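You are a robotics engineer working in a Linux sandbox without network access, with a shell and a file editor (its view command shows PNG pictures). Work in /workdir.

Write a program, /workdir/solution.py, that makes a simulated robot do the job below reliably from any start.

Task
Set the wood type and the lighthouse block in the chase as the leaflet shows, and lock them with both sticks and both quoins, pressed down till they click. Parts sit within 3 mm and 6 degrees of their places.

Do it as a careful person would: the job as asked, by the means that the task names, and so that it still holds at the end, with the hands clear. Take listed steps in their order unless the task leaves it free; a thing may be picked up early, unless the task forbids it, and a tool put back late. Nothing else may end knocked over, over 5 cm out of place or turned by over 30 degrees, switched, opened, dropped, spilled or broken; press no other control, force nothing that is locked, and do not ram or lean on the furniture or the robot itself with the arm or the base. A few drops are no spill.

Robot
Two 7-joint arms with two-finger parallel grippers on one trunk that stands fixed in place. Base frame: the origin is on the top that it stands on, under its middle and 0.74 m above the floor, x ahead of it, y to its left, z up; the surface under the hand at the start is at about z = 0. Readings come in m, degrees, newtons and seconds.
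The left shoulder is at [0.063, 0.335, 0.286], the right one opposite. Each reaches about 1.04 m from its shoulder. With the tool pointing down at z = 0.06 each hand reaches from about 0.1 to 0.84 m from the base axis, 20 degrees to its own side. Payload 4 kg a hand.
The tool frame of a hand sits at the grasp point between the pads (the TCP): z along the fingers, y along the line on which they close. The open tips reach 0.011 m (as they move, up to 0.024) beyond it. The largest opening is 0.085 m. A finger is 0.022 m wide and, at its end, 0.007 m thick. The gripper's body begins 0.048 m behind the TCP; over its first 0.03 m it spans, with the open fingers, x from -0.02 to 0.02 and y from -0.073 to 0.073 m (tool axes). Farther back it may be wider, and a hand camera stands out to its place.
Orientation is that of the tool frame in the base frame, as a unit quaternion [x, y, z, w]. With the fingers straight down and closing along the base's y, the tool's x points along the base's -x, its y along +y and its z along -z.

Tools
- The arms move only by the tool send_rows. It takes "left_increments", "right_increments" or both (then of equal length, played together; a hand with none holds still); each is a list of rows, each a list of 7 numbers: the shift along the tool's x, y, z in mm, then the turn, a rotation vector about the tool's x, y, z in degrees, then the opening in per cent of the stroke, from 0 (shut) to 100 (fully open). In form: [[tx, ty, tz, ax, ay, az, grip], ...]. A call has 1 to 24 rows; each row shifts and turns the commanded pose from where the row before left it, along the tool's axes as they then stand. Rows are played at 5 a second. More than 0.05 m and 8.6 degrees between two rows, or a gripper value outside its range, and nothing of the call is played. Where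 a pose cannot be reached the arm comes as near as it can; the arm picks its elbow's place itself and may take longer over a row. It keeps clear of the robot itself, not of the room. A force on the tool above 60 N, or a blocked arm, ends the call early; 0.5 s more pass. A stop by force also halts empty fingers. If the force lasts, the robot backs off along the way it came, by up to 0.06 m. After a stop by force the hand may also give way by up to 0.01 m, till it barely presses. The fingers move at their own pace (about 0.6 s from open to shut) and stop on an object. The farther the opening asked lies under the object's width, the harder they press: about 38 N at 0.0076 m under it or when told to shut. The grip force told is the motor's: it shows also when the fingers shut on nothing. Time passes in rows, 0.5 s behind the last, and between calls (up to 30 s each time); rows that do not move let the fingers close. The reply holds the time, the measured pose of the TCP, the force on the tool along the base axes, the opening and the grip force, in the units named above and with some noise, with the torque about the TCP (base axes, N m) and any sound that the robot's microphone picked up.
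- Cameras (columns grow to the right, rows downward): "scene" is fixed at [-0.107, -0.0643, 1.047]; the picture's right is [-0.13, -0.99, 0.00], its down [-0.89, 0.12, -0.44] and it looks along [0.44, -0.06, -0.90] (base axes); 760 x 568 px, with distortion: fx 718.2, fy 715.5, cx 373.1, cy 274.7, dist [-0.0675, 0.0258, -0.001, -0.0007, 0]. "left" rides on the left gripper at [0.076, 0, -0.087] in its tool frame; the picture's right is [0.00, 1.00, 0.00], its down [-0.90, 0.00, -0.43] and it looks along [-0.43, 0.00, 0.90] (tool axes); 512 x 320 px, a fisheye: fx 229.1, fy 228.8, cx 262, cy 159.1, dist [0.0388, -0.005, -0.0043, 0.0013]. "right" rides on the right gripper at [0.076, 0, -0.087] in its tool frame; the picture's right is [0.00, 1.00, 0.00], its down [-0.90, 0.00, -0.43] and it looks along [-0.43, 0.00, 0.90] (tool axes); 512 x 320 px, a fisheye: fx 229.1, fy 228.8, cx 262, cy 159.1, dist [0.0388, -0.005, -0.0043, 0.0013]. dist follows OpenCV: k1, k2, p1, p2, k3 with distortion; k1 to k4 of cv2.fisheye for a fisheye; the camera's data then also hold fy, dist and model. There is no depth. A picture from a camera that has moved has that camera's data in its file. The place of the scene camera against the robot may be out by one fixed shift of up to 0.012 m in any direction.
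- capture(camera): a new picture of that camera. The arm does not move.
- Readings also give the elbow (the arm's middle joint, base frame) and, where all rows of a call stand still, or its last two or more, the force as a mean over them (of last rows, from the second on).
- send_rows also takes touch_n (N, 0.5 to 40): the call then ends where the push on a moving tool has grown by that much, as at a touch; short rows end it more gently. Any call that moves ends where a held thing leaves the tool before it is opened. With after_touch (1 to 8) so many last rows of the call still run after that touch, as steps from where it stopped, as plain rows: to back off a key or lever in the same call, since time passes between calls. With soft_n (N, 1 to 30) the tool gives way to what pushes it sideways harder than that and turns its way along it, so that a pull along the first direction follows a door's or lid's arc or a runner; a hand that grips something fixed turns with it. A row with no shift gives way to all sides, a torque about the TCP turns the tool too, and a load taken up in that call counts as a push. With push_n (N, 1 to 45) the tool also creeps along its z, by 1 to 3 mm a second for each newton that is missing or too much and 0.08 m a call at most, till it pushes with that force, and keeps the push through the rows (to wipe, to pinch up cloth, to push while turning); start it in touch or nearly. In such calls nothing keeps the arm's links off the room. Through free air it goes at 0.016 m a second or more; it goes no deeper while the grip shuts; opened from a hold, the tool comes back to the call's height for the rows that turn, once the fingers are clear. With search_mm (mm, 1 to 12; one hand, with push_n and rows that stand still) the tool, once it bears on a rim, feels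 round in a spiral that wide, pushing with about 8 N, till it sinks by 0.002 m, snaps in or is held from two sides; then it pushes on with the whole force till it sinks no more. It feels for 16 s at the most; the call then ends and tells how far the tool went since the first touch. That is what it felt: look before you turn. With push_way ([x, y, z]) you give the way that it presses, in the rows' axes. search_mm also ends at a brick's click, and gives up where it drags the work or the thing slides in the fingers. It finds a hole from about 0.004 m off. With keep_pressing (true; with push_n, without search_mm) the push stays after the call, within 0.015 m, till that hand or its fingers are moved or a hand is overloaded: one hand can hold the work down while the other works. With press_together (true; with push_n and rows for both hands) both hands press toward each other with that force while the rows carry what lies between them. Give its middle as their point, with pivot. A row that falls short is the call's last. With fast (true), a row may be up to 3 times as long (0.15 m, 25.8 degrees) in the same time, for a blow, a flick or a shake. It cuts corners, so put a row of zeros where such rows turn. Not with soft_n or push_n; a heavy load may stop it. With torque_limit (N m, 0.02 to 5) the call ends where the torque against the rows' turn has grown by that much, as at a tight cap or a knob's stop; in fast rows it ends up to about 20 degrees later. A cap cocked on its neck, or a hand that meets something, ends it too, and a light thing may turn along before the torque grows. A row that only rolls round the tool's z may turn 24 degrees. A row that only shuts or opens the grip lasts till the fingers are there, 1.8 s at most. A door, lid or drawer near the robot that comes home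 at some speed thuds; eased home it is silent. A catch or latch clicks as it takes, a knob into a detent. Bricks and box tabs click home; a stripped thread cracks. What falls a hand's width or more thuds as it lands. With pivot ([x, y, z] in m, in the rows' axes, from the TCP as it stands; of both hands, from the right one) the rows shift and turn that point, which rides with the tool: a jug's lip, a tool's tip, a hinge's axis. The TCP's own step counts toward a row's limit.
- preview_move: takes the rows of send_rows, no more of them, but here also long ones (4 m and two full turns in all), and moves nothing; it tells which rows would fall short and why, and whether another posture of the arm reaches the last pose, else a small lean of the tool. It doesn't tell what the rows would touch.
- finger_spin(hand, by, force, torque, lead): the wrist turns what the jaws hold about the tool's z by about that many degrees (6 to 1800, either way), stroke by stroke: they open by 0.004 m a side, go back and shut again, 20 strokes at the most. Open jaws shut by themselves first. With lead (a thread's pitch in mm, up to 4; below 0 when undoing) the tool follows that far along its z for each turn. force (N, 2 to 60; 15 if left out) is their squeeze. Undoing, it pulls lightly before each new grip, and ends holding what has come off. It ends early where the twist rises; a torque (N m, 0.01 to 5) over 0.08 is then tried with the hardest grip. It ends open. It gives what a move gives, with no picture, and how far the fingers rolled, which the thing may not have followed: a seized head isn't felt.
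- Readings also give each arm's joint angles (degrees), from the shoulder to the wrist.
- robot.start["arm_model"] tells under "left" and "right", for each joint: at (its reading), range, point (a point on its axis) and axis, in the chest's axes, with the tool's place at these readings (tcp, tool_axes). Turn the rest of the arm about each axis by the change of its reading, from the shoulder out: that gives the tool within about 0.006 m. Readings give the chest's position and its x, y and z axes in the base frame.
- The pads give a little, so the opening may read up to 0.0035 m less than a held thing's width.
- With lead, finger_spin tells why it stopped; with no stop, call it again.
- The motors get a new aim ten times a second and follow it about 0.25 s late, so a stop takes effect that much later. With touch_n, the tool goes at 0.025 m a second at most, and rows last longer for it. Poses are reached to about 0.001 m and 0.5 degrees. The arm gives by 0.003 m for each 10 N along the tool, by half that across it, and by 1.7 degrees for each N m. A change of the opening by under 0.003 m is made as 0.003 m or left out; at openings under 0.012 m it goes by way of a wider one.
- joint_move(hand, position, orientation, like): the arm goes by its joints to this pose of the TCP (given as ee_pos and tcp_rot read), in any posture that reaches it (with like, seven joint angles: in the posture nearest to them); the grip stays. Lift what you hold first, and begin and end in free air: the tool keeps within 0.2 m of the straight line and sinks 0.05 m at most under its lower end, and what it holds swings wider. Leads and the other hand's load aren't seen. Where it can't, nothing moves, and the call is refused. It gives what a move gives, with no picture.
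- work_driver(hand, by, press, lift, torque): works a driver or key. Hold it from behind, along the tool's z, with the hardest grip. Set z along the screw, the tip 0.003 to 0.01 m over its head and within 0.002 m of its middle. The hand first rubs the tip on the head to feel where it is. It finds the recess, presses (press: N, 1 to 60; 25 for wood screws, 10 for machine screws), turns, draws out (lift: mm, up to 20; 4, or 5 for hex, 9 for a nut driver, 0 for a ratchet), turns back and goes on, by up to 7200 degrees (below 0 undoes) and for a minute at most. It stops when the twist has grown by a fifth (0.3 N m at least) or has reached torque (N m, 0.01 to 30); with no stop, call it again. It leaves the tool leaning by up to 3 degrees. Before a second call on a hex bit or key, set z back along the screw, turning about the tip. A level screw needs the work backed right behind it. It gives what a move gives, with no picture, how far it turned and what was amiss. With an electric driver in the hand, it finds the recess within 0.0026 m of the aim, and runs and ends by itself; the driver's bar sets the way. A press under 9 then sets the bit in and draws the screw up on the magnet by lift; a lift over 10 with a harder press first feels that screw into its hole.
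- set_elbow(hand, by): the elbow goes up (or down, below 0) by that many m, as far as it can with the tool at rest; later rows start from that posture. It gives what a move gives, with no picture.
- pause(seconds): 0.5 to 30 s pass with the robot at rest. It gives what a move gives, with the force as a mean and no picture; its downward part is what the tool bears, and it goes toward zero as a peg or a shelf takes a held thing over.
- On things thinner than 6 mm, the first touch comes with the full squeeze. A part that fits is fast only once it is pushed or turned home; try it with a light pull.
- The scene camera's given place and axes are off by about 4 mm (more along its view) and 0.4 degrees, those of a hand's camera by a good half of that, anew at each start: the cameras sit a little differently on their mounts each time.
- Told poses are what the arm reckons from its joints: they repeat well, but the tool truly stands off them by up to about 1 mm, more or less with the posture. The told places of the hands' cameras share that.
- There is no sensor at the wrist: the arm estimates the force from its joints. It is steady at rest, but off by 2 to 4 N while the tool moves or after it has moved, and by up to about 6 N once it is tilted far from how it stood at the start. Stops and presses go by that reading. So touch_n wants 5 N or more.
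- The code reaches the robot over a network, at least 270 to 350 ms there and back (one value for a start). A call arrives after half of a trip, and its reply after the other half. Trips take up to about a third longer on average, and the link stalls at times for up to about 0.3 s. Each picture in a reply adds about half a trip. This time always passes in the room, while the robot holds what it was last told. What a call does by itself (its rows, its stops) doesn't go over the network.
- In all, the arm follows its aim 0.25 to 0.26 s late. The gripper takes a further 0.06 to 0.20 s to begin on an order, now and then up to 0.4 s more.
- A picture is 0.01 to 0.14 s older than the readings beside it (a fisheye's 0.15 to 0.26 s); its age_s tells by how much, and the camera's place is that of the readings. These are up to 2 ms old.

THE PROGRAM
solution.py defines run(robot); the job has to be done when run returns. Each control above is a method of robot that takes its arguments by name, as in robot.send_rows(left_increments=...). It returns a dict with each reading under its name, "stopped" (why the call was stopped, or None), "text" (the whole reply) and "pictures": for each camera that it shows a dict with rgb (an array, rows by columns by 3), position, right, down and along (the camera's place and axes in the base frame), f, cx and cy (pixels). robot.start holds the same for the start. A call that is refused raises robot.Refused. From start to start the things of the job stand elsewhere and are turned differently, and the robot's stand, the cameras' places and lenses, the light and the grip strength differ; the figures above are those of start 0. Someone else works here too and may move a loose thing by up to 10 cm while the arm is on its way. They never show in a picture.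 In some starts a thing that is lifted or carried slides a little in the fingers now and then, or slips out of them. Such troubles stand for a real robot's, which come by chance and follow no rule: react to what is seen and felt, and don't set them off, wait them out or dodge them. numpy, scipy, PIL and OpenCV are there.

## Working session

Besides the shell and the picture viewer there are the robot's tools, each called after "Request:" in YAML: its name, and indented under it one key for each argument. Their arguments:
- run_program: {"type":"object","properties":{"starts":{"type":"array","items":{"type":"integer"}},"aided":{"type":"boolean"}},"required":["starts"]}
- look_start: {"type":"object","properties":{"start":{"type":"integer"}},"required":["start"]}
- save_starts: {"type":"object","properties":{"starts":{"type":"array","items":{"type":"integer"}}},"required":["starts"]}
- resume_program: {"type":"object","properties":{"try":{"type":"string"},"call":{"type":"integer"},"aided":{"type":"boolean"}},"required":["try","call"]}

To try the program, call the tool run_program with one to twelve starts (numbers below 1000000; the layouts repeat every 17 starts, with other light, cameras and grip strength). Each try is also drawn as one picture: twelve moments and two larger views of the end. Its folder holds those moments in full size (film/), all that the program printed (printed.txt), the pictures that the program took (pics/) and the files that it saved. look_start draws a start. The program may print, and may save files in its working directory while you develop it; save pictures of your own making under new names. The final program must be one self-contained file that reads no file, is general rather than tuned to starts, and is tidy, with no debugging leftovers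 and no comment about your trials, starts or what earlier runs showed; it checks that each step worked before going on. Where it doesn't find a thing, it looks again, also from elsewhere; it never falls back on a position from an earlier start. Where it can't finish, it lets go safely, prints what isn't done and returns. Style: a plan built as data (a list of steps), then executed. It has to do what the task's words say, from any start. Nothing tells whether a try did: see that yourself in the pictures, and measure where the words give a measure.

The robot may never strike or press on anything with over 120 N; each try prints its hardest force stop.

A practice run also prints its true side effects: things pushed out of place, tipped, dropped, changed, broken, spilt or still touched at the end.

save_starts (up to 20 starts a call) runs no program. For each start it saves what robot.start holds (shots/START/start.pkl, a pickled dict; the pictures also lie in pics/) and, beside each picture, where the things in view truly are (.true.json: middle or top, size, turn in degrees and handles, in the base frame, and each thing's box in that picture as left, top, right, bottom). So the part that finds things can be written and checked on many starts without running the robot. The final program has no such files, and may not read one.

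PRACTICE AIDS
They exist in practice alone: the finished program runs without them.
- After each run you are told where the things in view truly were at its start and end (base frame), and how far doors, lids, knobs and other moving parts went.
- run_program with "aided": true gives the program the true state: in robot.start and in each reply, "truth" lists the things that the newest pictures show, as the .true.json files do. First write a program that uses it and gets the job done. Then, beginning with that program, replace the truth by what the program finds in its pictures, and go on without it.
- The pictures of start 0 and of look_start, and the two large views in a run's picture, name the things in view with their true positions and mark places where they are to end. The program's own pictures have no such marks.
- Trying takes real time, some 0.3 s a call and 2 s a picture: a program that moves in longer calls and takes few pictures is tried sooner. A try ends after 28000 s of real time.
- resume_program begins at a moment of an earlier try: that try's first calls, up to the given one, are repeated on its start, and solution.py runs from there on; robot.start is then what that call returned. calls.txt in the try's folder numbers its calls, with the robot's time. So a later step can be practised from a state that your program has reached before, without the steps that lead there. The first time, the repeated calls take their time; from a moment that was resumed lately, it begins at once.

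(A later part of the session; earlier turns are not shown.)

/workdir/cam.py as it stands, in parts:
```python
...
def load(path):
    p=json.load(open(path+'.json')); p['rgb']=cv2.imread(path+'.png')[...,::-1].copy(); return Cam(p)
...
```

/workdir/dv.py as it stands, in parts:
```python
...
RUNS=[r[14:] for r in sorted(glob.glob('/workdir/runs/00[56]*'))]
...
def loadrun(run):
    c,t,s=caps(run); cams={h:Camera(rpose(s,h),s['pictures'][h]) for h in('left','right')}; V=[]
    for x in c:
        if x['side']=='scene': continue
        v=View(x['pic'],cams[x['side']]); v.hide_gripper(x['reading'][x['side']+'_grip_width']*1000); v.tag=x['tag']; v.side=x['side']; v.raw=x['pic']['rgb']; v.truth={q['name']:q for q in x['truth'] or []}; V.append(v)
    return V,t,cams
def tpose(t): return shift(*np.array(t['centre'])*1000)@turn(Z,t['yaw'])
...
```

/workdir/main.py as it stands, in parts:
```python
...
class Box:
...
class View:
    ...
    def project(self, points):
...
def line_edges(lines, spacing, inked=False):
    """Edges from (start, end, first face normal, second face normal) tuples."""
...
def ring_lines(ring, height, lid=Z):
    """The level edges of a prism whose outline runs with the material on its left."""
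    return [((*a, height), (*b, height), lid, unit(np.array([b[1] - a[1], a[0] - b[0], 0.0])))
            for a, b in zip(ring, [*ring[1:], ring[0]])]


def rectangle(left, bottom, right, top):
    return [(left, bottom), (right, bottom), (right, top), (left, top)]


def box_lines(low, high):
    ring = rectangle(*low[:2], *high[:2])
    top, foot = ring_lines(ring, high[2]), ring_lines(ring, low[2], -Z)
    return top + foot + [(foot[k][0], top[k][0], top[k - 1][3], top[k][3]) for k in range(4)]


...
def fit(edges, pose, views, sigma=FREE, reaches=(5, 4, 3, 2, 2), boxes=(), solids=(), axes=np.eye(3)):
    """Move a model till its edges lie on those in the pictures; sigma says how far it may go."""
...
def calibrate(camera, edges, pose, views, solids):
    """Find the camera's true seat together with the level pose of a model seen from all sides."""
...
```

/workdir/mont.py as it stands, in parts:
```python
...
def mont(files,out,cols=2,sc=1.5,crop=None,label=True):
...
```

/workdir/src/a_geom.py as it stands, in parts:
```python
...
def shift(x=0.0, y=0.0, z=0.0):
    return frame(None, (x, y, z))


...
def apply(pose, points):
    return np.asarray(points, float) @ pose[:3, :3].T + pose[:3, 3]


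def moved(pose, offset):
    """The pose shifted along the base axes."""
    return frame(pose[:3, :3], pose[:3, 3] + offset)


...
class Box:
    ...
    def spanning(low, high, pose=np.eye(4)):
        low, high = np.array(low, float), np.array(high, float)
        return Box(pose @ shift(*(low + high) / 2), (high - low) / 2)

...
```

```bash
cd /workdir && cat src/a_geom.py src/c_view.py
```

```text
"""Set wood type and a lighthouse block in a chase and lock the forme with sticks and quoins.

Lengths are in millimetres, angles in degrees, poses are 4 x 4 matrices in the base frame.
"""
import itertools
from dataclasses import dataclass, field

import cv2
import numpy as np
from scipy.optimize import linear_sum_assignment
from scipy.spatial.transform import Rotation


# ---------------------------------------------------------------------------------------------
# Geometry
# ---------------------------------------------------------------------------------------------

X, Y, Z = np.eye(3)


def frame(rotation=None, origin=(0, 0, 0)):
    pose = np.eye(4)
    if rotation is not None:
        pose[:3, :3] = rotation
    pose[:3, 3] = origin
    return pose


def shift(x=0.0, y=0.0, z=0.0):
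    return frame(None, (x, y, z))


def rotation_of(vector):
    """Rotation matrix of a rotation vector given in radians."""
    return cv2.Rodrigues(np.asarray(vector, float))[0]


def vector_of(rotation):
    return Rotation.from_matrix(rotation).as_rotvec()


def turn(axis, degrees):
    return frame(rotation_of(np.asarray(axis, float) * np.radians(degrees)))


def inverse(pose):
    return frame(pose[:3, :3].T, -pose[:3, :3].T @ pose[:3, 3])


def apply(pose, points):
    return np.asarray(points, float) @ pose[:3, :3].T + pose[:3, 3]


def moved(pose, offset):
    """The pose shifted along the base axes."""
    return frame(pose[:3, :3], pose[:3, 3] + offset)


def yaw_of(pose):
    return np.degrees(np.arctan2(pose[1, 0], pose[0, 0]))


def gap(a, b):
    """Distance and angle between two poses."""
    cosine = (np.trace(a[:3, :3].T @ b[:3, :3]) - 1) / 2
    return np.linalg.norm(a[:3, 3] - b[:3, 3]), np.degrees(np.arccos(np.clip(cosine, -1, 1)))


def between(a, b, share):
    rotation = a[:3, :3] @ rotation_of(share * vector_of(a[:3, :3].T @ b[:3, :3]))
    return frame(rotation, a[:3, 3] + share * (b[:3, 3] - a[:3, 3]))


def unit(vector):
    return vector / (np.linalg.norm(vector, axis=-1, keepdims=True) + 1e-12)


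def corners(low, high):
    return np.array(list(itertools.product(*zip(low, high))), float)


def upright_tool(yaw, pitch=0.0):
    """Tool pointing down; at yaw 0 its camera is on the -x side, and pitch raises the camera."""
    return turn(Z, yaw) @ frame(np.diag([-1.0, 1.0, -1.0])) @ turn(Y, pitch)


@dataclass
class Box:
    pose: np.ndarray
    half: np.ndarray

    @staticmethod
    def spanning(low, high, pose=np.eye(4)):
        low, high = np.array(low, float), np.array(high, float)
        return Box(pose @ shift(*(low + high) / 2), (high - low) / 2)

    def distance(self, points):
        over = np.abs((points - self.pose[:3, 3]) @ self.pose[:3, :3]) - self.half
        return np.linalg.norm(np.maximum(over, 0), axis=-1) + np.minimum(over.max(axis=-1), 0)

    def blocks(self, eye, points):
        """Whether the box stands between the eye and each point."""
        start = (eye - self.pose[:3, 3]) @ self.pose[:3, :3]
        way = (points - eye) @ self.pose[:3, :3] + 1e-9
        near, far = (-self.half - start) / way, (self.half - start) / way
        enter, leave = np.minimum(near, far).max(axis=-1), np.maximum(near, far).min(axis=-1)
        return (enter < leave) & (leave > 0) & (enter < 1 - 1.0 / np.linalg.norm(way, axis=-1))


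class Setback(Exception):
    """Something did not go as planned; the step has to look again and start over."""


# ---------------------------------------------------------------------------------------------
# Pictures and model fitting
# ---------------------------------------------------------------------------------------------

class View:
    """A picture of a hand camera, with the camera's pose and the part hidden by the gripper."""

    def __init__(self, picture, camera):
        self.camera = camera
        self.told = told_pose(picture)
        self.focal = np.array([picture["f"], picture["fy"]])
        self.centre = np.array([picture["cx"], picture["cy"]])
        self.bend = np.array(picture["dist"])
        self.rgb = cv2.GaussianBlur(picture["rgb"].astype(np.float32), (0, 0), 0.6)
        self.free = np.ones(self.rgb.shape[:2], np.uint8)

    @property
    def pose(self):
        return self.told @ self.camera.mount

    @property
    def tool(self):
        return self.told @ inverse(self.camera.rig)

    def project(self, points):
        pose = self.pose
        local = (points - pose[:3, 3]) @ pose[:3, :3]
        off_axis = np.hypot(local[..., 0], local[..., 1]) + 1e-9
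        angle = np.minimum(np.arctan2(off_axis, local[..., 2]), 1.6)
        square, k = angle ** 2, self.bend
        radius = angle * (1 + square * (k[0] + square * (k[1] + square * (k[2] + square * k[3]))))
        return local[..., :2] * (radius / off_axis)[..., None] * self.focal + self.centre

    def hide_gripper(self, opening):
        rows, columns = np.indices(self.free.shape)
        self.free[:] = np.hypot(columns - self.centre[0], rows - self.centre[1]) < 258
        half, tip = opening / 2, tip_reach(opening)
        solids = [corners((-38, -40, -90), (38, 40, -72)), corners((-18, -24, -75), (18, 24, -50))]
        for side in (-1, 1):
            knuckle = np.r_[corners((-17, half - 1, tip - 55), (17, half + 33, tip - 39)),
                            corners((-21, 4, -85), (21, 70, -72))]
            solids += [solid * (1, side, 1) for solid in (
                corners((-11, half, tip - 40), (11, half + 7, tip)),
                corners((-8, half, tip - 42), (8, half + 13, tip - 6)), knuckle)]
        covered = np.zeros_like(self.free)
        for solid in solids:
            outline = self.project(apply(self.tool, solid)).round().astype(np.int32)
            cv2.fillConvexPoly(covered, cv2.convexHull(outline), 1)
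        self.free[cv2.dilate(covered, np.ones((5, 5), np.uint8)) > 0] = 0
        self.free[[0, -1]] = self.free[:, [0, -1]] = 0

    def sample(self, image, pixels):
        flat = pixels.reshape(-1, 2).astype(np.float32)
        padded = np.pad(flat, ((0, -len(flat) % 512), (0, 0))).reshape(-1, 512, 2)
        values = cv2.remap(image, padded, None, cv2.INTER_LINEAR) if len(flat) else image[:0]
        values = values.reshape(-1, *image.shape[2:])[:len(flat)]
        return values.reshape(*pixels.shape[:-1], *image.shape[2:])

    def sees(self, points, boxes=()):
        """Which points are in the picture and neither behind the gripper nor behind a box."""
        seen = self.sample(self.free, self.project(points)) > 0
        for box in boxes:
            seen &= ~box.blocks(self.pose[:3, 3], points)
        return seen


def told_pose(picture):
    left, _, right = np.linalg.svd(np.array([picture[key] for key in ("right", "down", "along")]).T)
    return frame(left @ right, np.array(picture["position"]) * 1000)


class Camera:
    """How a hand camera sits on its tool: as told (rig) and the correction found for it (mount)."""

    def __init__(self, tool, picture):
        self.rig = inverse(tool) @ told_pose(picture)
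        self.mount = np.eye(4)
        self.readings = 1

    def refine_rig(self, tool, picture):
        self.readings += 1
        self.rig = between(self.rig, inverse(tool) @ told_pose(picture), 1 / self.readings)


@dataclass
class Edges:
    """Points along a model's edges, with the edge's direction and the normals of its two faces."""
    points: np.ndarray
    along: np.ndarray
    faces: np.ndarray
    inked: np.ndarray

    def __add__(self, other):
        return Edges(*(np.concatenate([a, b]) for a, b in zip(vars(self).values(), vars(other).values())))


def line_edges(lines, spacing, inked=False):
    """Edges from (start, end, first face normal, second face normal) tuples."""
    rows = []
    for start, end, first, second in lines:
        start, end = np.array(start, float), np.array(end, float)
        count = max(1, round(np.linalg.norm(end - start) / spacing))
        rows += [(start + (k + 0.5) / count * (end - start), unit(end - start), (first, second), inked)
                 for k in range(count)]
    return Edges(*(np.array(column) for column in zip(*rows)))


def ring_lines(ring, height, lid=Z):
    """The level edges of a prism whose outline runs with the material on its left."""
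    return [((*a, height), (*b, height), lid, unit(np.array([b[1] - a[1], a[0] - b[0], 0.0])))
            for a, b in zip(ring, [*ring[1:], ring[0]])]


def rectangle(left, bottom, right, top):
    return [(left, bottom), (right, bottom), (right, top), (left, top)]


def box_lines(low, high):
    ring = rectangle(*low[:2], *high[:2])
    top, foot = ring_lines(ring, high[2]), ring_lines(ring, low[2], -Z)
    return top + foot + [(foot[k][0], top[k][0], top[k - 1][3], top[k][3]) for k in range(4)]


@dataclass
class Matches:
    """Model points, how a shift of each moves it across its edge in the picture, and the misfit."""
    points: np.ndarray
    slopes: np.ndarray
    misfit: np.ndarray
    weight: np.ndarray
    index: np.ndarray


def match(edges, pose, view, reach, boxes=()):
    """Search across each visible model edge for the colour step that belongs to it."""
    points = apply(pose, edges.points)
    sight = unit(view.pose[:3, 3] - points)
    facing = np.einsum("nkj,nj->nk", edges.faces @ pose[:3, :3].T, sight)
    index = np.nonzero(facing.max(axis=1) > 0.12)[0]
    index = index[view.sees(points[index], boxes)]
    points, facing, inked = points[index], facing[index], edges.inked[index]
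    pixels = view.project(points)
    steps = view.project(points[:, None] + 0.1 * np.eye(3)) * 10 - pixels[:, None] * 10
    tangent = np.einsum("nj,njk->nk", edges.along[index] @ pose[:3, :3].T, steps)
    length = np.linalg.norm(tangent, axis=1)
    tangent = unit(tangent)
    normal = tangent[:, ::-1] * (-1, 1)
    offsets = np.arange(-reach - 1.5, reach + 1.6, 0.5)
    grid = (pixels[:, None, None] + offsets[:, None, None] * normal[:, None, None]
            + np.array([-0.8, 0.8])[:, None] * tangent[:, None, None])
    profile = view.sample(view.rgb, grid).mean(axis=2)
    open_view = view.sample(view.free, grid[:, :, 0]) > 0
    rise = profile[:, 3:] - profile[:, :-3]
    level = profile.mean(axis=(1, 2))[:, None] + 25
    strength = np.sqrt((rise ** 2).mean(axis=2) + 4 * rise.var(axis=2)) / level
    warmth = (profile[..., 0] - profile[..., 2]) / (profile.sum(axis=2) + 30)
    warming = warmth[:, 3:] - warmth[:, :-3]
    strength *= np.where(inked[:, None], np.clip(warming / 0.03, 0, 1), 1)
    strength *= open_view[:, 3:] & open_view[:, :-3]
    places = (offsets[3:] + offsets[:-3]) / 2
    before, middle, after = strength[:, :-2], strength[:, 1:-1], strength[:, 2:]
    peaks = (middle >= before) & (middle > after)
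    merit = peaks * middle / (middle + 0.1) * np.exp(-0.5 * (places[1:-1] / (0.8 * reach)) ** 2)
    best = np.arange(len(index)), merit.argmax(axis=1)
    curve = np.minimum(before[best] - 2 * middle[best] + after[best], -1e-6)
    misfit = places[1:-1][best[1]] + np.clip(0.25 * (before[best] - after[best]) / curve, -0.3, 0.3)
    weight = peaks[best] * middle[best] ** 2 / (middle[best] ** 2 + 0.06 ** 2)
    grazing = (facing.min(axis=1) > 0) & (facing.min(axis=1) < 0.15)
    weight *= np.where(grazing, 0.3, 1) * np.clip(length / 1.2, 0.1, 1)
    return Matches(points, np.einsum("njk,nk->nj", steps, normal), misfit, weight, index)


def twist_rows(found, about):
    """How the misfits change with a shift and a turn (in degrees) in the axes of a frame."""
    slopes = found.slopes @ about[:3, :3]
    arms = (found.points - about[:3, 3]) @ about[:3, :3]
    return np.c_[slopes, np.radians(np.cross(arms, slopes))]


def twisted(twist):
    return frame(rotation_of(np.radians(twist[3:])), twist[:3])


def robust_solve(rows, misfit, weight, sigma, drift, scale):
    """Least squares that discounts outliers and holds the total change (drift) near zero."""
    change = np.zeros(rows.shape[1])
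    stiffness = 1 / np.square(sigma)
    for _ in range(3):
        trust = weight / (1 + ((misfit - rows @ change) / scale) ** 2) ** 2 / scale ** 2
        change = np.linalg.solve(rows.T @ (rows * trust[:, None]) + np.diag(stiffness),
                                 rows.T @ (trust * misfit) - stiffness * drift)
    return change


FREE = (6, 6, 3, 6, 6, 10)
LEVEL = (6, 6, 0.02, 0.02, 0.02, 10)


def fit(edges, pose, views, sigma=FREE, reaches=(5, 4, 3, 2, 2), boxes=(), solids=(), axes=np.eye(3)):
    """Move a model till its edges lie on those in the pictures; sigma says how far it may go."""
    drift = np.zeros(6)
    for reach in reaches:
        about = frame(axes, pose[:3, 3])
        hiding = [*boxes, *(Box(pose @ solid.pose, solid.half) for solid in solids)]
        found = [match(edges, pose, view, reach, hiding) for view in views]
        change = robust_solve(np.concatenate([twist_rows(one, about) for one in found]),
                              np.concatenate([one.misfit for one in found]),
                              np.concatenate([one.weight for one in found]),
                              sigma, drift, 0.6 * reach)
        drift += change
        pose = about @ twisted(change) @ inverse(about) @ pose
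    return pose


def edge_support(edges, pose, views, boxes=()):
    """The share of the visible model edges that the pictures show, and how many were visible."""
    found = [match(edges, pose, view, 2, boxes) for view in views]
    support = np.concatenate([np.minimum(1, one.weight * 1.5) / (1 + (one.misfit / 0.9) ** 4)
                              for one in found])
    return support.sum() / (len(support) + 1), len(support)


def calibrate(camera, edges, pose, views, solids):
    """Find the camera's true seat together with the level pose of a model seen from all sides."""
    sigma = np.array([8, 8, 1.0, 0.05, 0.05, 10, 3, 3, 3, 0.5, 0.5, 0.5])
    drift = np.zeros(12)
    for reach in (7, 6, 5, 4, 3, 2, 2, 2):
        about = frame(None, pose[:3, 3])
        hiding = [Box(pose @ solid.pose, solid.half) for solid in solids]
        found = [match(edges, pose, view, reach, hiding) for view in views]
        rows = [np.c_[twist_rows(one, about), -twist_rows(one, view.pose)]
                for one, view in zip(found, views)]
        change = robust_solve(np.concatenate(rows), np.concatenate([one.misfit for one in found]),
                              np.concatenate([one.weight for one in found]) / 20,
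                              sigma, drift, 0.6 * reach)
        drift += change
        pose = about @ twisted(change[:6]) @ inverse(about) @ pose
        camera.mount = camera.mount @ twisted(change[6:])
    return pose
```

```bash
cd /workdir && cat src/d_arm.py src/e_room.py solution.py rec.py ds.py dv.py t_chase.py build.py
```

```text
# ---------------------------------------------------------------------------------------------
# Arms
# ---------------------------------------------------------------------------------------------

STROKE = 85.0
JOINT_LOW = np.array([-150, -60, -1, 12, -165, 7, -167])
JOINT_HIGH = np.array([150, 115, 1, 143, 165, 112, 167])


def tip_reach(opening):
    """How far the fingertips stand beyond the TCP; they swing on parallel links."""
    return np.sqrt(57.15 ** 2 - (opening / 2 - 5.5) ** 2) - 32.85


class Arm:
    """One arm, kept in the posture with its elbow straight up."""

    def __init__(self, robot, side):
        self.robot, self.side = robot, side
        model = robot.start["arm_model"][side]
        points = np.array(model["point"]) * 1000
        chest = np.array(robot.start["chest position"]) * 1000
        self.shoulder = chest + (points[0, 0], points[0, 1], points[1, 2])
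        self.upper = np.linalg.norm(points[3] - points[1])
        self.fore = np.linalg.norm(points[5] - points[3])
        self.hand = np.linalg.norm(np.array(model["tcp"]) * 1000 - points[5])
        self.sense = np.sign(model["axis"][0][2])
        self.opening = STROKE
        self.mount = np.eye(4)
        self.read(robot.start)
        self.aim = self.pose

    def read(self, reply):
        side = self.side
        self.pose = frame(Rotation.from_quat(reply[side + "_tcp_rot"]).as_matrix(),
                          np.array(reply[side + "_ee_pos"]) * 1000)
        self.joints = np.array(reply[side + "_joint angles"])
        self.force = np.array(reply[side + "_wrist_force"])
        self.width = reply[side + "_grip_width"] * 1000
        self.squeeze = reply[side + "_finger_force"]
        self.reply = reply

    def solve(self, poses):
        """Joint angles for a stack of tool poses, and whether each lies within the limits."""
        poses = np.asarray(poses).reshape(-1, 4, 4)
        wrist = poses[:, :3, 3] - self.hand * poses[:, :3, 2] - self.shoulder
        reach = np.linalg.norm(wrist, axis=1)
        bend = (reach ** 2 - self.upper ** 2 - self.fore ** 2) / (2 * self.upper * self.fore)
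        elbow = np.arccos(np.clip(bend, -1, 1))
        heading = np.arctan2(wrist[:, 1], wrist[:, 0])
        lift = np.arccos(wrist[:, 2] / reach) - np.arctan2(
            self.fore * np.sin(elbow), self.upper + self.fore * np.cos(elbow))
        forearm = Rotation.from_euler("ZY", np.c_[heading, lift + elbow]).as_matrix()
        rest = forearm.transpose(0, 2, 1) @ poses[:, :3, :3] * (-1, -1, 1)
        joints = np.degrees(np.c_[
            self.sense * heading, lift, 0 * lift, elbow,
            -self.sense * np.arctan2(rest[:, 1, 2], rest[:, 0, 2]),
            np.arccos(np.clip(rest[:, 2, 2], -1, 1)),
            -self.sense * np.arctan2(rest[:, 2, 1], -rest[:, 2, 0])])
        return joints, ((joints >= JOINT_LOW) & (joints <= JOINT_HIGH)).all(axis=1)

    def reaches(self, poses):
        """Whether the arm can pass through these poses without a wrist joint wrapping round."""
        joints, within = self.solve(poses)
        return within.all() and np.abs(np.diff(joints, axis=0)).max(initial=0) < 100

    def forward(self, joints):
        return (frame(None, self.shoulder) @ turn(Z, self.sense * joints[0]) @ turn(Y, joints[1])
                @ shift(z=self.upper) @ turn(Y, joints[3]) @ shift(z=self.fore)
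                @ turn(Z, -self.sense * joints[4]) @ turn(Y, joints[5])
                @ turn(Z, 180 - self.sense * joints[6]) @ shift(z=self.hand))

    def swing(self, start, goal):
        """Poses from start to goal, even in the joints and never lower than the straight line."""
        (first, last), _ = self.solve([start, goal])
        count = max(2, int(np.abs(last - first).max() / 8) + 1)
        path = []
        for share in np.arange(1, count) / count:
            pose = self.forward(first + share * (last - first))
            pose[2, 3] = max(pose[2, 3], start[2, 3] + share * (goal[2, 3] - start[2, 3]))
            path.append(pose)
        return path + [goal]

    def row(self, before, after):
        step = inverse(before) @ after
        values = [*step[:3, 3], *np.degrees(vector_of(step[:3, :3])), self.opening / STROKE * 100]
        return [float(value) for value in values]

    def send(self, rows, **options):
        self.read(self.robot.send_rows(**{self.side + "_increments": rows}, **options))
        return self.reply["stopped"]

    def follow(self, path, step=45.0, angle=8.2, **options):
        """Move through the poses in straight pieces. Returns why the arm stopped early, if it did."""
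        marks = [self.aim]
        for goal in path:
            start = marks[-1]
            distance, degrees = gap(start, goal)
            count = max(1, int(np.ceil(max(distance / step, degrees / angle))))
            marks += [between(start, goal, (k + 1) / count) for k in range(count)]
        rows = [self.row(a, b) for a, b in zip(marks, marks[1:])]
        for first in range(0, len(rows), 24):
            stopped = self.send(rows[first:first + 24], **options)
            if stopped:
                self.aim = self.pose
                return stopped
        distance, degrees = gap(self.pose, marks[-1])
        fell_short = (distance > 6 or degrees > 3) and np.linalg.norm(self.force) < 7
        self.aim = self.pose if fell_short else marks[-1]
        return "the arm fell short" if fell_short else None

    def fingers(self, opening):
        self.opening = float(np.clip(opening, 0, STROKE))
        self.send([self.row(self.aim, self.aim)])

    def unfold(self, goal):
        """Go to a pose high in free air by the joints, taking up the elbow-up posture."""
        self.read(self.robot.joint_move(
            hand=self.side, position=(goal[:3, 3] / 1000).tolist(),
            orientation=Rotation.from_matrix(goal[:3, :3]).as_quat().tolist(),
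            like=self.solve(goal)[0][0].tolist()))
        self.aim = self.pose


# ---------------------------------------------------------------------------------------------
# Clearance
# ---------------------------------------------------------------------------------------------

CAMERA_AT = np.array([76.0, 0.0, -87.0])
CAMERA_AIM = np.array([-0.24, 0.0, 0.97])

# Spheres (x, y, z, radius) in the tool frame: linkage, housing, camera and wrist.
HAND_SPHERES = np.array(
    [(0, y, -66, 21) for y in (-54, -27, 0, 27, 54)]
    + [(0, 0, -105, 42), (0, 0, -145, 44), (0, 0, -195, 48), (0, 0, -250, 48), (0, 0, -310, 55)]
    + [(82, 0, -100, 23), (66, 0, -130, 22), (55, -25, -165, 28), (55, 25, -165, 28)], float)


def finger_back(height):
    """Thickness of a finger at some height above its tip."""
    return np.interp(height, (6.0, 6.1, 38.0, 45.0), (7.0, 12.5, 12.5, 32.0))


def finger_points(opening):
    heights = np.array([0, 6, 6.1, 14, 22, 30, 38, 45.0])
    points = [(x, side * (opening / 2 + share * back), tip_reach(opening) - height)
              for side in (-1, 1) for height, back in zip(heights, finger_back(heights))
              for share in (0, 1) for x in (-11, -4, 4, 11)]
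    return np.array(points)


def clearance(poses, points, boxes, radii=0.0, table=True):
    """For each pose, the least distance from the points that it carries to the boxes and the table."""
    poses = np.asarray(poses).reshape(-1, 4, 4)
    placed = points @ poses[:, :3, :3].transpose(0, 2, 1) + poses[:, None, :3, 3]
    least = (placed[..., 2] - radii).min(axis=1) if table else np.full(len(poses), 1e3)
    centre = placed.mean(axis=1)
    spread = np.linalg.norm(points - points.mean(axis=0), axis=1).max() + np.max(radii)
    for box in boxes:
        near = box.distance(centre) - spread < np.minimum(least, 30)
        if near.any():
            least[near] = np.minimum(least[near], (box.distance(placed[near]) - radii).min(axis=1))
    return least


def hand_clearance(poses, boxes):
    return clearance(poses, HAND_SPHERES[:, :3], boxes, HAND_SPHERES[:, 3])


def looking_at(point, distance, yaw, pitch):
    """The tool pose that has a point in the free middle of the hand camera's picture."""
    pose = upright_tool(yaw, pitch)
    return moved(pose, point - apply(pose, CAMERA_AT + distance * CAMERA_AIM))
import sys; sys.path.insert(0,'/workdir')
from main import *; from rec import Rec
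np.set_printoptions(precision=2,suppress=True,linewidth=150)
def run(robot):
    r=Rec(robot)
    try: go(r)
    finally: r.save()
def go(r):
    tr={t['name']:t for t in r.start['truth']}
    L,R=Arm(r,'left'),Arm(r,'right')
    def upd(x):
        for t in x['truth']: tr[t['name']]=t
    def cap(a,tag): r.tag=tag; upd(r.capture(camera=a.side))
    def to(a,T):
        s=a.follow(a.swing(a.aim,T))
        if s: print('STOP',s[:30])
    park={}
    for a,s in((L,1),(R,-1)):
        a.follow([moved(a.aim,(-30,0,40)),frame(a.aim[:3,:3],(340,s*330,360))])
        park[a]=shift(260,s*470,330)@upright_tool(90*s); a.unfold(park[a])
    for a,s,ys in((L,1,(400,290,180,70,-40)),(R,-1,(-570,-460,-350,-240,-130))):
        for y in ys:
            to(a,looking_at((300,y,0),295,90*s,14)); cap(a,'survey')
        to(a,park[a])
    lf=tr['forme leaflet']
    leaf=Box.spanning((-215,0,-200),(215,310,0),shift(lf['centre'][0]*1000,lf['centre'][1]*1000,0)@turn(Z,lf['yaw'])@shift(y=-96.5)@turn(X,62))
    boxes=[leaf,Box.spanning((520,-900,0),(900,900,130)),Box.spanning((-150,-45,0),(75,45,130)),Box.spanning((-150,-45,0),(10,45,900)),Box.spanning((10,280,0),(110,380,350)),Box.spanning((10,-380,0),(110,-280,350))]
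    def cands(a,p,dist,pitches):
        out=[]
        for pt in pitches:
            for yaw in range(0,360,15):
                T=looking_at(p,dist,yaw,pt)
                if a.reaches([T]) and hand_clearance(T,boxes)[0]>10 and clearance(T,finger_points(85),boxes)[0]>15 and clearance(T,finger_points(85),[])[0]>45: out.append((a.solve(T)[0][0],T,pt))
        return out
    c=np.array(tr['iron chase']['centre'])*1000
    for a in (L,R):
        first=True
        for pt,js in((0,(-150,-60,30,120)),(35,(90,-90))):
            C=cands(a,c,185,[pt]) or cands(a,c,240,[pt])
            for j in js:
                if C:
                    T=min(C,key=lambda x:abs(x[0][6]-j))[1]
                    if first: to(a,moved(T,(0,0,80))); first=False
                    to(a,T); cap(a,'chase')
        for n,t in list(tr.items()):
            if ('letter' in n)==(a is L) and ('block' in n or 'stick' in n or 'quoin' in n):
                p=np.array(tr[n]['centre'])*1000; C=cands(a,p,170,[-15,0,15,30,45]); dirs=[]
                if len(C)<4: C+=cands(a,p,230,[-15,0,15,30,45,60])+cands(a,p,300,[0,30,60])
                for k in range(2):
                    q=a.solve(a.aim)[0][0]
                    def cost(x):
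                        d=x[1][:3,:3]@CAMERA_AIM
                        return np.abs(x[0]-q).max()/100+sum(max(0,40-np.degrees(np.arccos(min(1,d@e))))/10 for e in dirs)+max(0,.9+d[2])*10
                    T=min(C,key=cost)[1]; dirs.append(T[:3,:3]@CAMERA_AIM); to(a,T); cap(a,n)
        to(a,moved(a.aim,(0,0,80))); to(a,park[a])
import pickle, time, numpy as np
class Rec:
    """records every call of the robot"""
    def __init__(s,robot): s._r=robot; s.start=robot.start; s.Refused=robot.Refused; s.log=[('start',{},dict(robot.start))]; s.tag=None
    def __getattr__(s,n):
        f=getattr(s._r,n)
        def g(**k):
            r=f(**k); d=dict(r); d['tag']=s.tag; s.log.append((n,k,d)); return r
        return g
    def save(s,n='log.pkl'): pickle.dump(s.log,open(n,'wb'))
import pickle, numpy as np
def caps(run):
    L=pickle.load(open(f'/workdir/runs/{run}/log.pkl','rb')); out=[]; last=L[0][2]; truth={}
    for n,k,r in L:
        for t in r.get('truth',[]) or []: truth.setdefault(t['name'],t)
        if n=='capture': out.append(dict(tag=r['tag'],side=k['camera'],pic=r['pictures'][k['camera']],reading=last,truth=r.get('truth')))
        elif 'left_ee_pos' in r: last=r
    return out,truth,L[0][2]
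from main import *
from ds import caps
import glob
np.set_printoptions(precision=2,suppress=True,linewidth=170)
RUNS=[r[14:] for r in sorted(glob.glob('/workdir/runs/00[56]*'))]
def rpose(r,h): return frame(Rotation.from_quat(r[h+'_tcp_rot']).as_matrix(),np.array(r[h+'_ee_pos'])*1000)
def loadrun(run):
    c,t,s=caps(run); cams={h:Camera(rpose(s,h),s['pictures'][h]) for h in('left','right')}; V=[]
    for x in c:
        if x['side']=='scene': continue
        v=View(x['pic'],cams[x['side']]); v.hide_gripper(x['reading'][x['side']+'_grip_width']*1000); v.tag=x['tag']; v.side=x['side']; v.raw=x['pic']['rgb']; v.truth={q['name']:q for q in x['truth'] or []}; V.append(v)
    return V,t,cams
def tpose(t): return shift(*np.array(t['centre'])*1000)@turn(Z,t['yaw'])
def draw(v,items,sc=3,crop=None,mask=False):
    im=cv2.resize(v.raw[...,::-1],None,fx=sc,fy=sc,interpolation=cv2.INTER_CUBIC).copy()
    if mask:
        m=cv2.resize(v.free,None,fx=sc,fy=sc,interpolation=0); im[m==0]=im[m==0]//2+np.array([0,0,70],np.uint8)
    for e,T,bx in items:
        f=match(e,T,v,2,bx)
        for p,w,m in zip(v.project(f.points),f.weight,f.misfit):
            cv2.circle(im,tuple(((p+.5)*sc*16-8).round().astype(int)),14,(0,255,0) if w>.4 and abs(m)<.9 else (255,0,255),-1,cv2.LINE_AA,4)
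    if crop is not None:
        c,r=crop; c=(v.project(np.array(c))*sc).astype(int); r=int(r*sc); im=cv2.copyMakeBorder(im,r*3,r*3,r*3,r*3,0); c=np.clip(c,-2*r,np.array(im.shape[1::-1])-4*r)+3*r; im=im[c[1]-r:c[1]+r,c[0]-r:c[0]+r]
    return im
from dv import *; import mont
def model(P):
    l,r,b,t,nl,nr,nb,ql,qh,qr,ox,oy=P
    ring=[(l,t),(r,t),(r,qh),(qr,qh),(qr,ql),(r,ql),(r,b),(nr,b),(nr,nb),(nl,nb),(nl,b),(l,b)]
    lines=ring_lines(ring,20)+[(a,b_,n,n) for a,b_,_,n in ring_lines(ring,6)]+ring_lines(rectangle(-ox,-oy,ox,oy),20)
    sol=[Box.spanning((x0,y0,0),(x1,y1,20)) for x0,y0,x1,y1 in[(-ox,-oy,l,oy),(-ox,t,ox,oy),(qr,-oy,ox,oy),(-ox,-oy,ox,nb),(r,qh,ox,oy),(r,-oy,ox,ql),(nr,-oy,ox,b),(-ox,-oy,nl,b)]]
    return line_edges(lines,4),sol,lines
P=[-89,77,-45,57.5,-41,16,-59.5,-7,34,91,103,71.5]
e,sol,lines=model(P)
lid=np.concatenate([[i]*len(line_edges([l],4).points) for i,l in enumerate(lines)])
acc=[[] for l in lines]
for run in RUNS:
    V,t,cams=loadrun(run)
    for h in cams:
        vs=[v for v in V if v.side==h and v.tag=='chase']
        if not vs: continue
        T0=moved(tpose(t['iron chase']),(0,0,-10)); T=calibrate(cams[h],e,T0,vs,sol)
        bx=[Box(T@s.pose,s.half) for s in sol]
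        per=np.array([fit(e,T,[v],(6,6,3,.02,.02,10),(2,2,2),solids=sol)[:3,3]-T[:3,3] for v in vs])
        print(run,h,len(vs),T[:3,3]-T0[:3,3],'%.2f'%(yaw_of(T)-yaw_of(T0)),cams[h].mount[:3,3],np.degrees(vector_of(cams[h].mount[:3,:3])),'sup %.2f'%edge_support(e,T,vs,bx)[0],per.std(0))
        for v in vs:
            Tv=fit(e,T,[v],LEVEL,(2,2),solids=sol); f=match(e,Tv,v,3,bx)
            n=e.faces[f.index,1]@Tv[:3,:3].T; k=(f.slopes*n).sum(1); fac=(unit(v.pose[:3,3]-f.points)*n).sum(1)
            for i,m,w,kk,fa in zip(f.index,f.misfit,f.weight,k,fac):
                if w>.5 and abs(kk)>.5: acc[lid[i]].append((m/kk,fa))
for l,a in zip(lines,acc):
    a=np.array(a).reshape(-1,2); print(np.array(l[0]),np.array(l[1]),l[3][:2],len(a),'away %.2f facing %.2f'%(np.median(a[a[:,1]<-.05,0]) if (a[:,1]<-.05).any() else 9,np.median(a[a[:,1]>.2,0]) if (a[:,1]>.2).any() else 9))
mont.mont([draw(v,[(e,T,bx)],1.5,mask=True) for v in vs[:4]],'v/a.png',2,1)
import glob
open('/workdir/main.py','w').write(''.join(open(f).read() for f in sorted(glob.glob('/workdir/src/*.py'))))
```

View /workdir/start0/pics/000_scene.png

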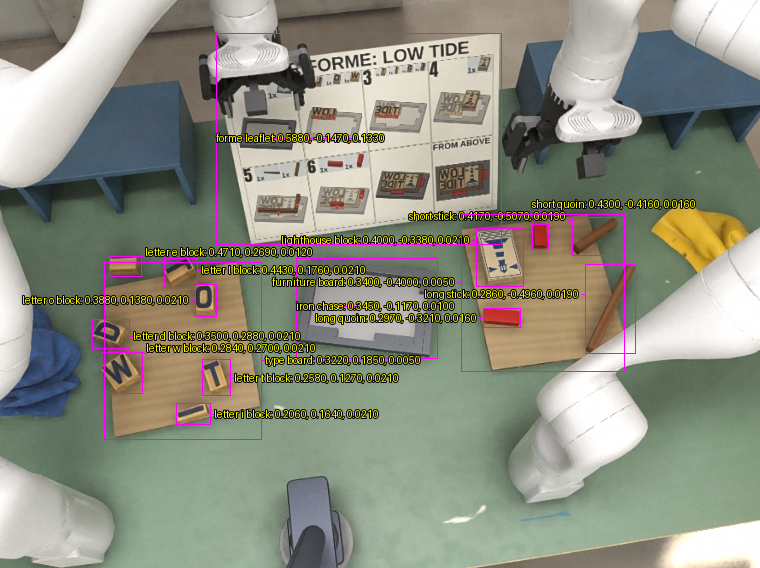

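```bash
cd /workdir && cat mont.py last.sh truth.py; ls runs; ls runs/006_start18; python -c "
from dv import *
import mont
V,t,c=loadrun('006_start18')
for k,v in t.items(): print(v)
mont.mont([v.raw[...,::-1] for v in V if v.tag=='survey'][:9],'v/a.png',3,1)
"
```

```text
import cv2,sys,numpy as np
def mont(files,out,cols=2,sc=1.5,crop=None,label=True):
    ims=[]
    for f in files:
        im=cv2.imread(f) if isinstance(f,str) else f
        if crop: im=im[crop[1]:crop[3],crop[0]:crop[2]]
        im=cv2.resize(im,None,fx=sc,fy=sc,interpolation=cv2.INTER_CUBIC)
        if label and isinstance(f,str): cv2.putText(im,f.split('/')[-1][:-4],(3,14),0,.5,(0,255,255),1)
        ims.append(im)
    h=max(i.shape[0] for i in ims); w=max(i.shape[1] for i in ims)
    ims=[cv2.copyMakeBorder(i,0,h-i.shape[0],0,w-i.shape[1],0) for i in ims]
    while len(ims)%cols: ims.append(np.zeros_like(ims[0]))
    cv2.imwrite(out,np.vstack([np.hstack(ims[i:i+cols]) for i in range(0,len(ims),cols)]))
if __name__=='__main__':
    mont(sys.argv[4:],sys.argv[1],int(sys.argv[2]),float(sys.argv[3]))
R=$(ls -d /workdir/runs/* | tail -1); echo $R; cut -c1-${1:-250} $R/printed.txt
import json,pickle
def things(s):
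    d={}
    for c in ['scene','left','right']:
        for t in json.load(open(f'/workdir/shots/{s}/pics/000_{c}.true.json'))['things']:
            d.setdefault(t['name'],t)
    return d
def start(s): return pickle.load(open(f'/workdir/shots/{s}/start.pkl','rb'))
002_start0
003_start0
004_start0
005_start0
005_start5
005_start7
006_start18
006_start20
006_start21
006_start26
006_start29
006_start32
006_start33
calls.txt
film
film.png
log.pkl
pics
printed.txt
solution.py
{'name': 'iron chase', 'centre': [0.296, -0.147, 0.01], 'size': [0.206, 0.143, 0.02], 'yaw': 14.0, 'tilt': 0, 'foot_top_z': [0.0, 0.02]}
{'name': 'letter w block', 'centre': [0.191, 0.127, 0.019], 'size': [0.041, 0.044, 0.023], 'yaw': 35.0, 'tilt': 18, 'foot_top_z': [0.0, 0.039]}
{'name': 'letter o block', 'centre': [0.308, 0.296, 0.021], 'size': [0.03, 0.044, 0.023], 'yaw': 124.0, 'tilt': 0, 'foot_top_z': [0.009, 0.032]}
{'name': 'letter l block', 'centre': [0.402, 0.189, 0.021], 'size': [0.023, 0.044, 0.023], 'yaw': -123.0, 'tilt': 0, 'foot_top_z': [0.009, 0.032]}
{'name': 'letter e block', 'centre': [0.226, 0.279, 0.021], 'size': [0.025, 0.044, 0.023], 'yaw': -135.0, 'tilt': 0, 'foot_top_z': [0.009, 0.032]}
{'name': 'letter d block', 'centre': [0.297, 0.169, 0.021], 'size': [0.028, 0.044, 0.023], 'yaw': -20.0, 'tilt': 0, 'foot_top_z': [0.009, 0.032]}
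{'name': 'letter i block', 'centre': [0.385, 0.265, 0.021], 'size': [0.014, 0.044, 0.023], 'yaw': -109.0, 'tilt': 0, 'foot_top_z': [0.009, 0.032]}
{'name': 'letter t block', 'centre': [0.2, 0.208, 0.021], 'size': [0.026, 0.044, 0.023], 'yaw': -51.0, 'tilt': 0, 'foot_top_z': [0.009, 0.032]}
{'name': 'lighthouse block', 'centre': [0.416, -0.322, 0.021], 'size': [0.056, 0.088, 0.023], 'yaw': 7.0, 'tilt': 0, 'foot_top_z': [0.009, 0.032]}
{'name': 'short stick', 'centre': [0.225, -0.327, 0.019], 'size': [0.088, 0.014, 0.019], 'yaw': -112.0, 'tilt': 0, 'foot_top_z': [0.009, 0.028]}
{'name': 'long stick', 'centre': [0.205, -0.414, 0.018], 'size': [0.165, 0.014, 0.019], 'yaw': 10.0, 'tilt': 6, 'foot_top_z': [0.0, 0.035]}
{'name': 'short quoin', 'centre': [0.381, -0.465, 0.016], 'size': [0.014, 0.04, 0.022], 'yaw': 166.0, 'tilt': 90, 'foot_top_z': [0.009, 0.023]}
{'name': 'long quoin', 'centre': [0.289, -0.318, 0.016], 'size': [0.056, 0.014, 0.022], 'yaw': 135.0, 'tilt': 90, 'foot_top_z': [0.009, 0.023]}
{'name': 'forme leaflet', 'centre': [0.596, -0.212, 0.133], 'size': [0.42, 0.193, 0.265], 'yaw': -95.0, 'tilt': 0, 'foot_top_z': [0.0, 0.265]}
{'name': 'type board', 'centre': [0.317, 0.188, 0.005], 'size': [0.22, 0.25, 0.009], 'yaw': -85.0, 'tilt': 0, 'foot_top_z': [0.0, 0.009]}
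{'name': 'furniture board', 'centre': [0.34, -0.4, 0.005], 'size': [0.22, 0.25, 0.009], 'yaw': -90.0, 'tilt': 0, 'foot_top_z': [0.0, 0.009]}
{'name': 'blue t-shirt', 'centre': [0.331, 0.438, 0.032], 'corners': [[0.448, 0.485, 0.008], [0.375, 0.537, 0.002], [0.231, 0.367, 0.004], [0.28, 0.337, 0.004]], 'top_z': 0.111, 'own_corners': [[0.335, 0.359, 0.001], [0.327, 0.431, 0.001], [0.429, 0.487, 0.001], [0.254, 0.383, 0.001]], 'lies_open': 0.21, 'neck': [0.353, 0.522, 0.005]}
{'name': 'yellow cloth', 'centre': [0.327, -0.725, 0.021], 'corners': [[0.442, -0.73, 0.001], [0.422, -0.613, 0.002], [0.259, -0.696, 0.02], [0.275, -0.823, 0.009]], 'top_z': 0.057, 'own_corners': [[0.269, -0.7, 0.001], [0.299, -0.81, 0.001], [0.358, -0.815, 0.001], [0.422, -0.613, 0.002]], 'lies_open': 0.27}
```

View /workdir/v/a.png

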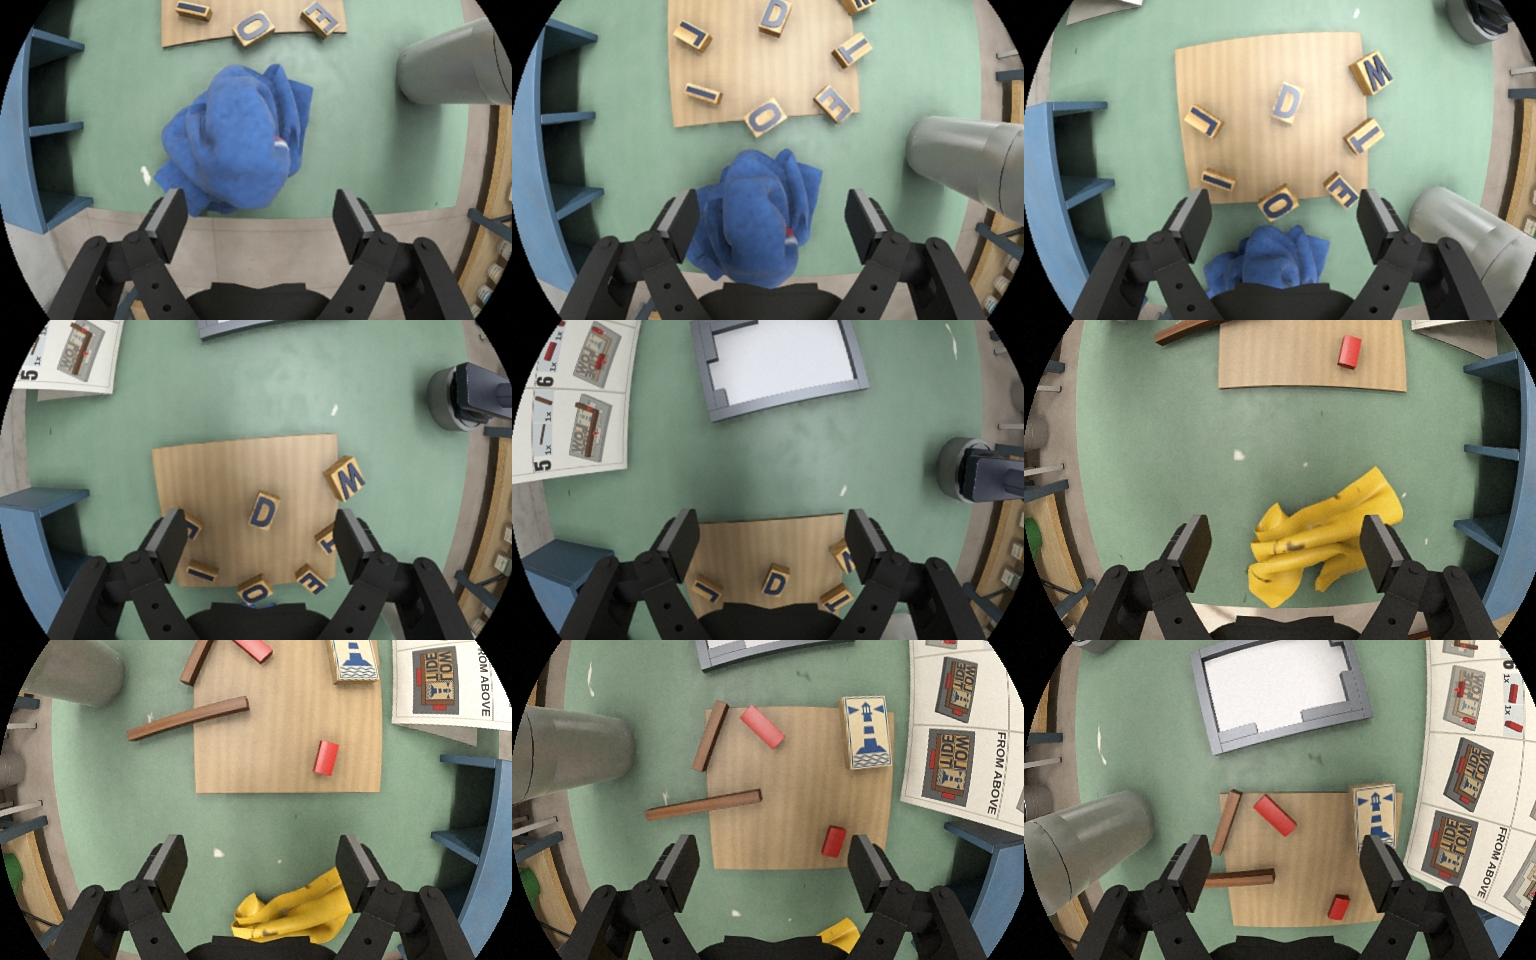

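```bash
cd /workdir && cat > src/b_parts.py <<'EOF'


# ---------------------------------------------------------------------------------------------
# The chase
# ---------------------------------------------------------------------------------------------

# Its frame lies on the table under its middle; x runs along the lines of type, y up the forme.
FLOOR, WALL = 6.0, 20.0
LEFT, RIGHT, BOTTOM, TOP = -88.8, 76.8, -45.4, 57.5
LONG_NOTCH, LONG_NOTCH_DEPTH = (-41.35, 15.45), -59.5
SHORT_NOTCH, SHORT_NOTCH_DEPTH = (-6.9, 33.9), 91.0
OUTER_X, OUTER_Y = 103.0, 71.5
EOF
cat > src/c_vz_models.py <<'EOF'


CHASE_RING = [(LEFT, TOP), (RIGHT, TOP), (RIGHT, SHORT_NOTCH[1]), (SHORT_NOTCH_DEPTH, SHORT_NOTCH[1]),
              (SHORT_NOTCH_DEPTH, SHORT_NOTCH[0]), (RIGHT, SHORT_NOTCH[0]), (RIGHT, BOTTOM),
              (LONG_NOTCH[1], BOTTOM), (LONG_NOTCH[1], LONG_NOTCH_DEPTH),
              (LONG_NOTCH[0], LONG_NOTCH_DEPTH), (LONG_NOTCH[0], BOTTOM), (LEFT, BOTTOM)]
CHASE_EDGES = line_edges(
    ring_lines(CHASE_RING, WALL) + [(a, b, side, side) for a, b, _, side in ring_lines(CHASE_RING, FLOOR)]
    + ring_lines(rectangle(-OUTER_X, -OUTER_Y, OUTER_X, OUTER_Y), WALL), 4)
CHASE_WALLS = [Box.spanning((x0, y0, 0), (x1, y1, WALL)) for x0, y0, x1, y1 in (
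    (-OUTER_X, -OUTER_Y, LEFT, OUTER_Y), (-OUTER_X, TOP, OUTER_X, OUTER_Y),
    (SHORT_NOTCH_DEPTH, -OUTER_Y, OUTER_X, OUTER_Y), (-OUTER_X, -OUTER_Y, OUTER_X, LONG_NOTCH_DEPTH),
    (RIGHT, SHORT_NOTCH[1], OUTER_X, OUTER_Y), (RIGHT, -OUTER_Y, OUTER_X, SHORT_NOTCH[0]),
    (LONG_NOTCH[1], -OUTER_Y, OUTER_X, BOTTOM), (-OUTER_X, -OUTER_Y, LONG_NOTCH[0], BOTTOM))]
EOF
python build.py
cat >> dv.py <<'EOF'
import pickle,os
_C={}
def calrun(run):
    V,t,cams=loadrun(run); f='/workdir/v/cal_%s.pkl'%run
    if os.path.exists(f): m=pickle.load(open(f,'rb'))
    else:
        m={}
        for h in cams:
            vs=[v for v in V if v.side==h and v.tag=='chase']
            if vs: m['chase']=calibrate(cams[h],CHASE_EDGES,moved(tpose(t['iron chase']),(0,0,-10)),vs,CHASE_WALLS); m[h]=cams[h].mount
        pickle.dump(m,open(f,'wb'))
    for h in cams:
        if h in m: cams[h].mount=m[h]
    return V,t,cams,m['chase']
def rect(v,T,hx,hy,res=10,im=None):
    xs=np.arange(-hx*res,hx*res)/res+.5/res; ys=-(np.arange(-hy*res,hy*res)/res+.5/res)
    P=np.stack([*np.meshgrid(xs,ys),np.zeros((len(ys),len(xs)))],-1); px=v.project(apply(T,P)).astype(np.float32)
    return cv2.remap(v.raw if im is None else im,px,None,cv2.INTER_CUBIC)
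EOF
cat > t1.py <<'EOF'
from dv import *; import mont
names=['letter %s block'%c for c in 'woledit']
W=dict(zip(names,(41,30,23,25,28,14.5,26.5)))
acc={n:[] for n in names}
for run in RUNS:
    V,t,cams,Tc=calrun(run)
    for n in names:
        vs=[v for v in V if v.tag==n and n in v.truth]
        if not vs: continue
        q=vs[0].truth[n]
        if q['tilt']: continue
        e=line_edges(box_lines((-W[n]/2,-22,-11.5),(W[n]/2,22,8.5)),2.5)
        T=moved(tpose(q),(0,0,-.5))
        T=fit(e,T,vs,(.7,.7,.3,.02,.02,.7),(2,2,2))
        for v in vs: acc[n].append(rect(v,T@shift(z=11.5),24,25,8).astype(float))
mont.mont([np.median(a,0).astype(np.uint8)[...,::-1] for a in acc.values()],'v/a.png',4,1)
print([len(a) for a in acc.values()])
EOF
python t1.py
```

```text
[14, 18, 20, 12, 12, 18, 12]
```

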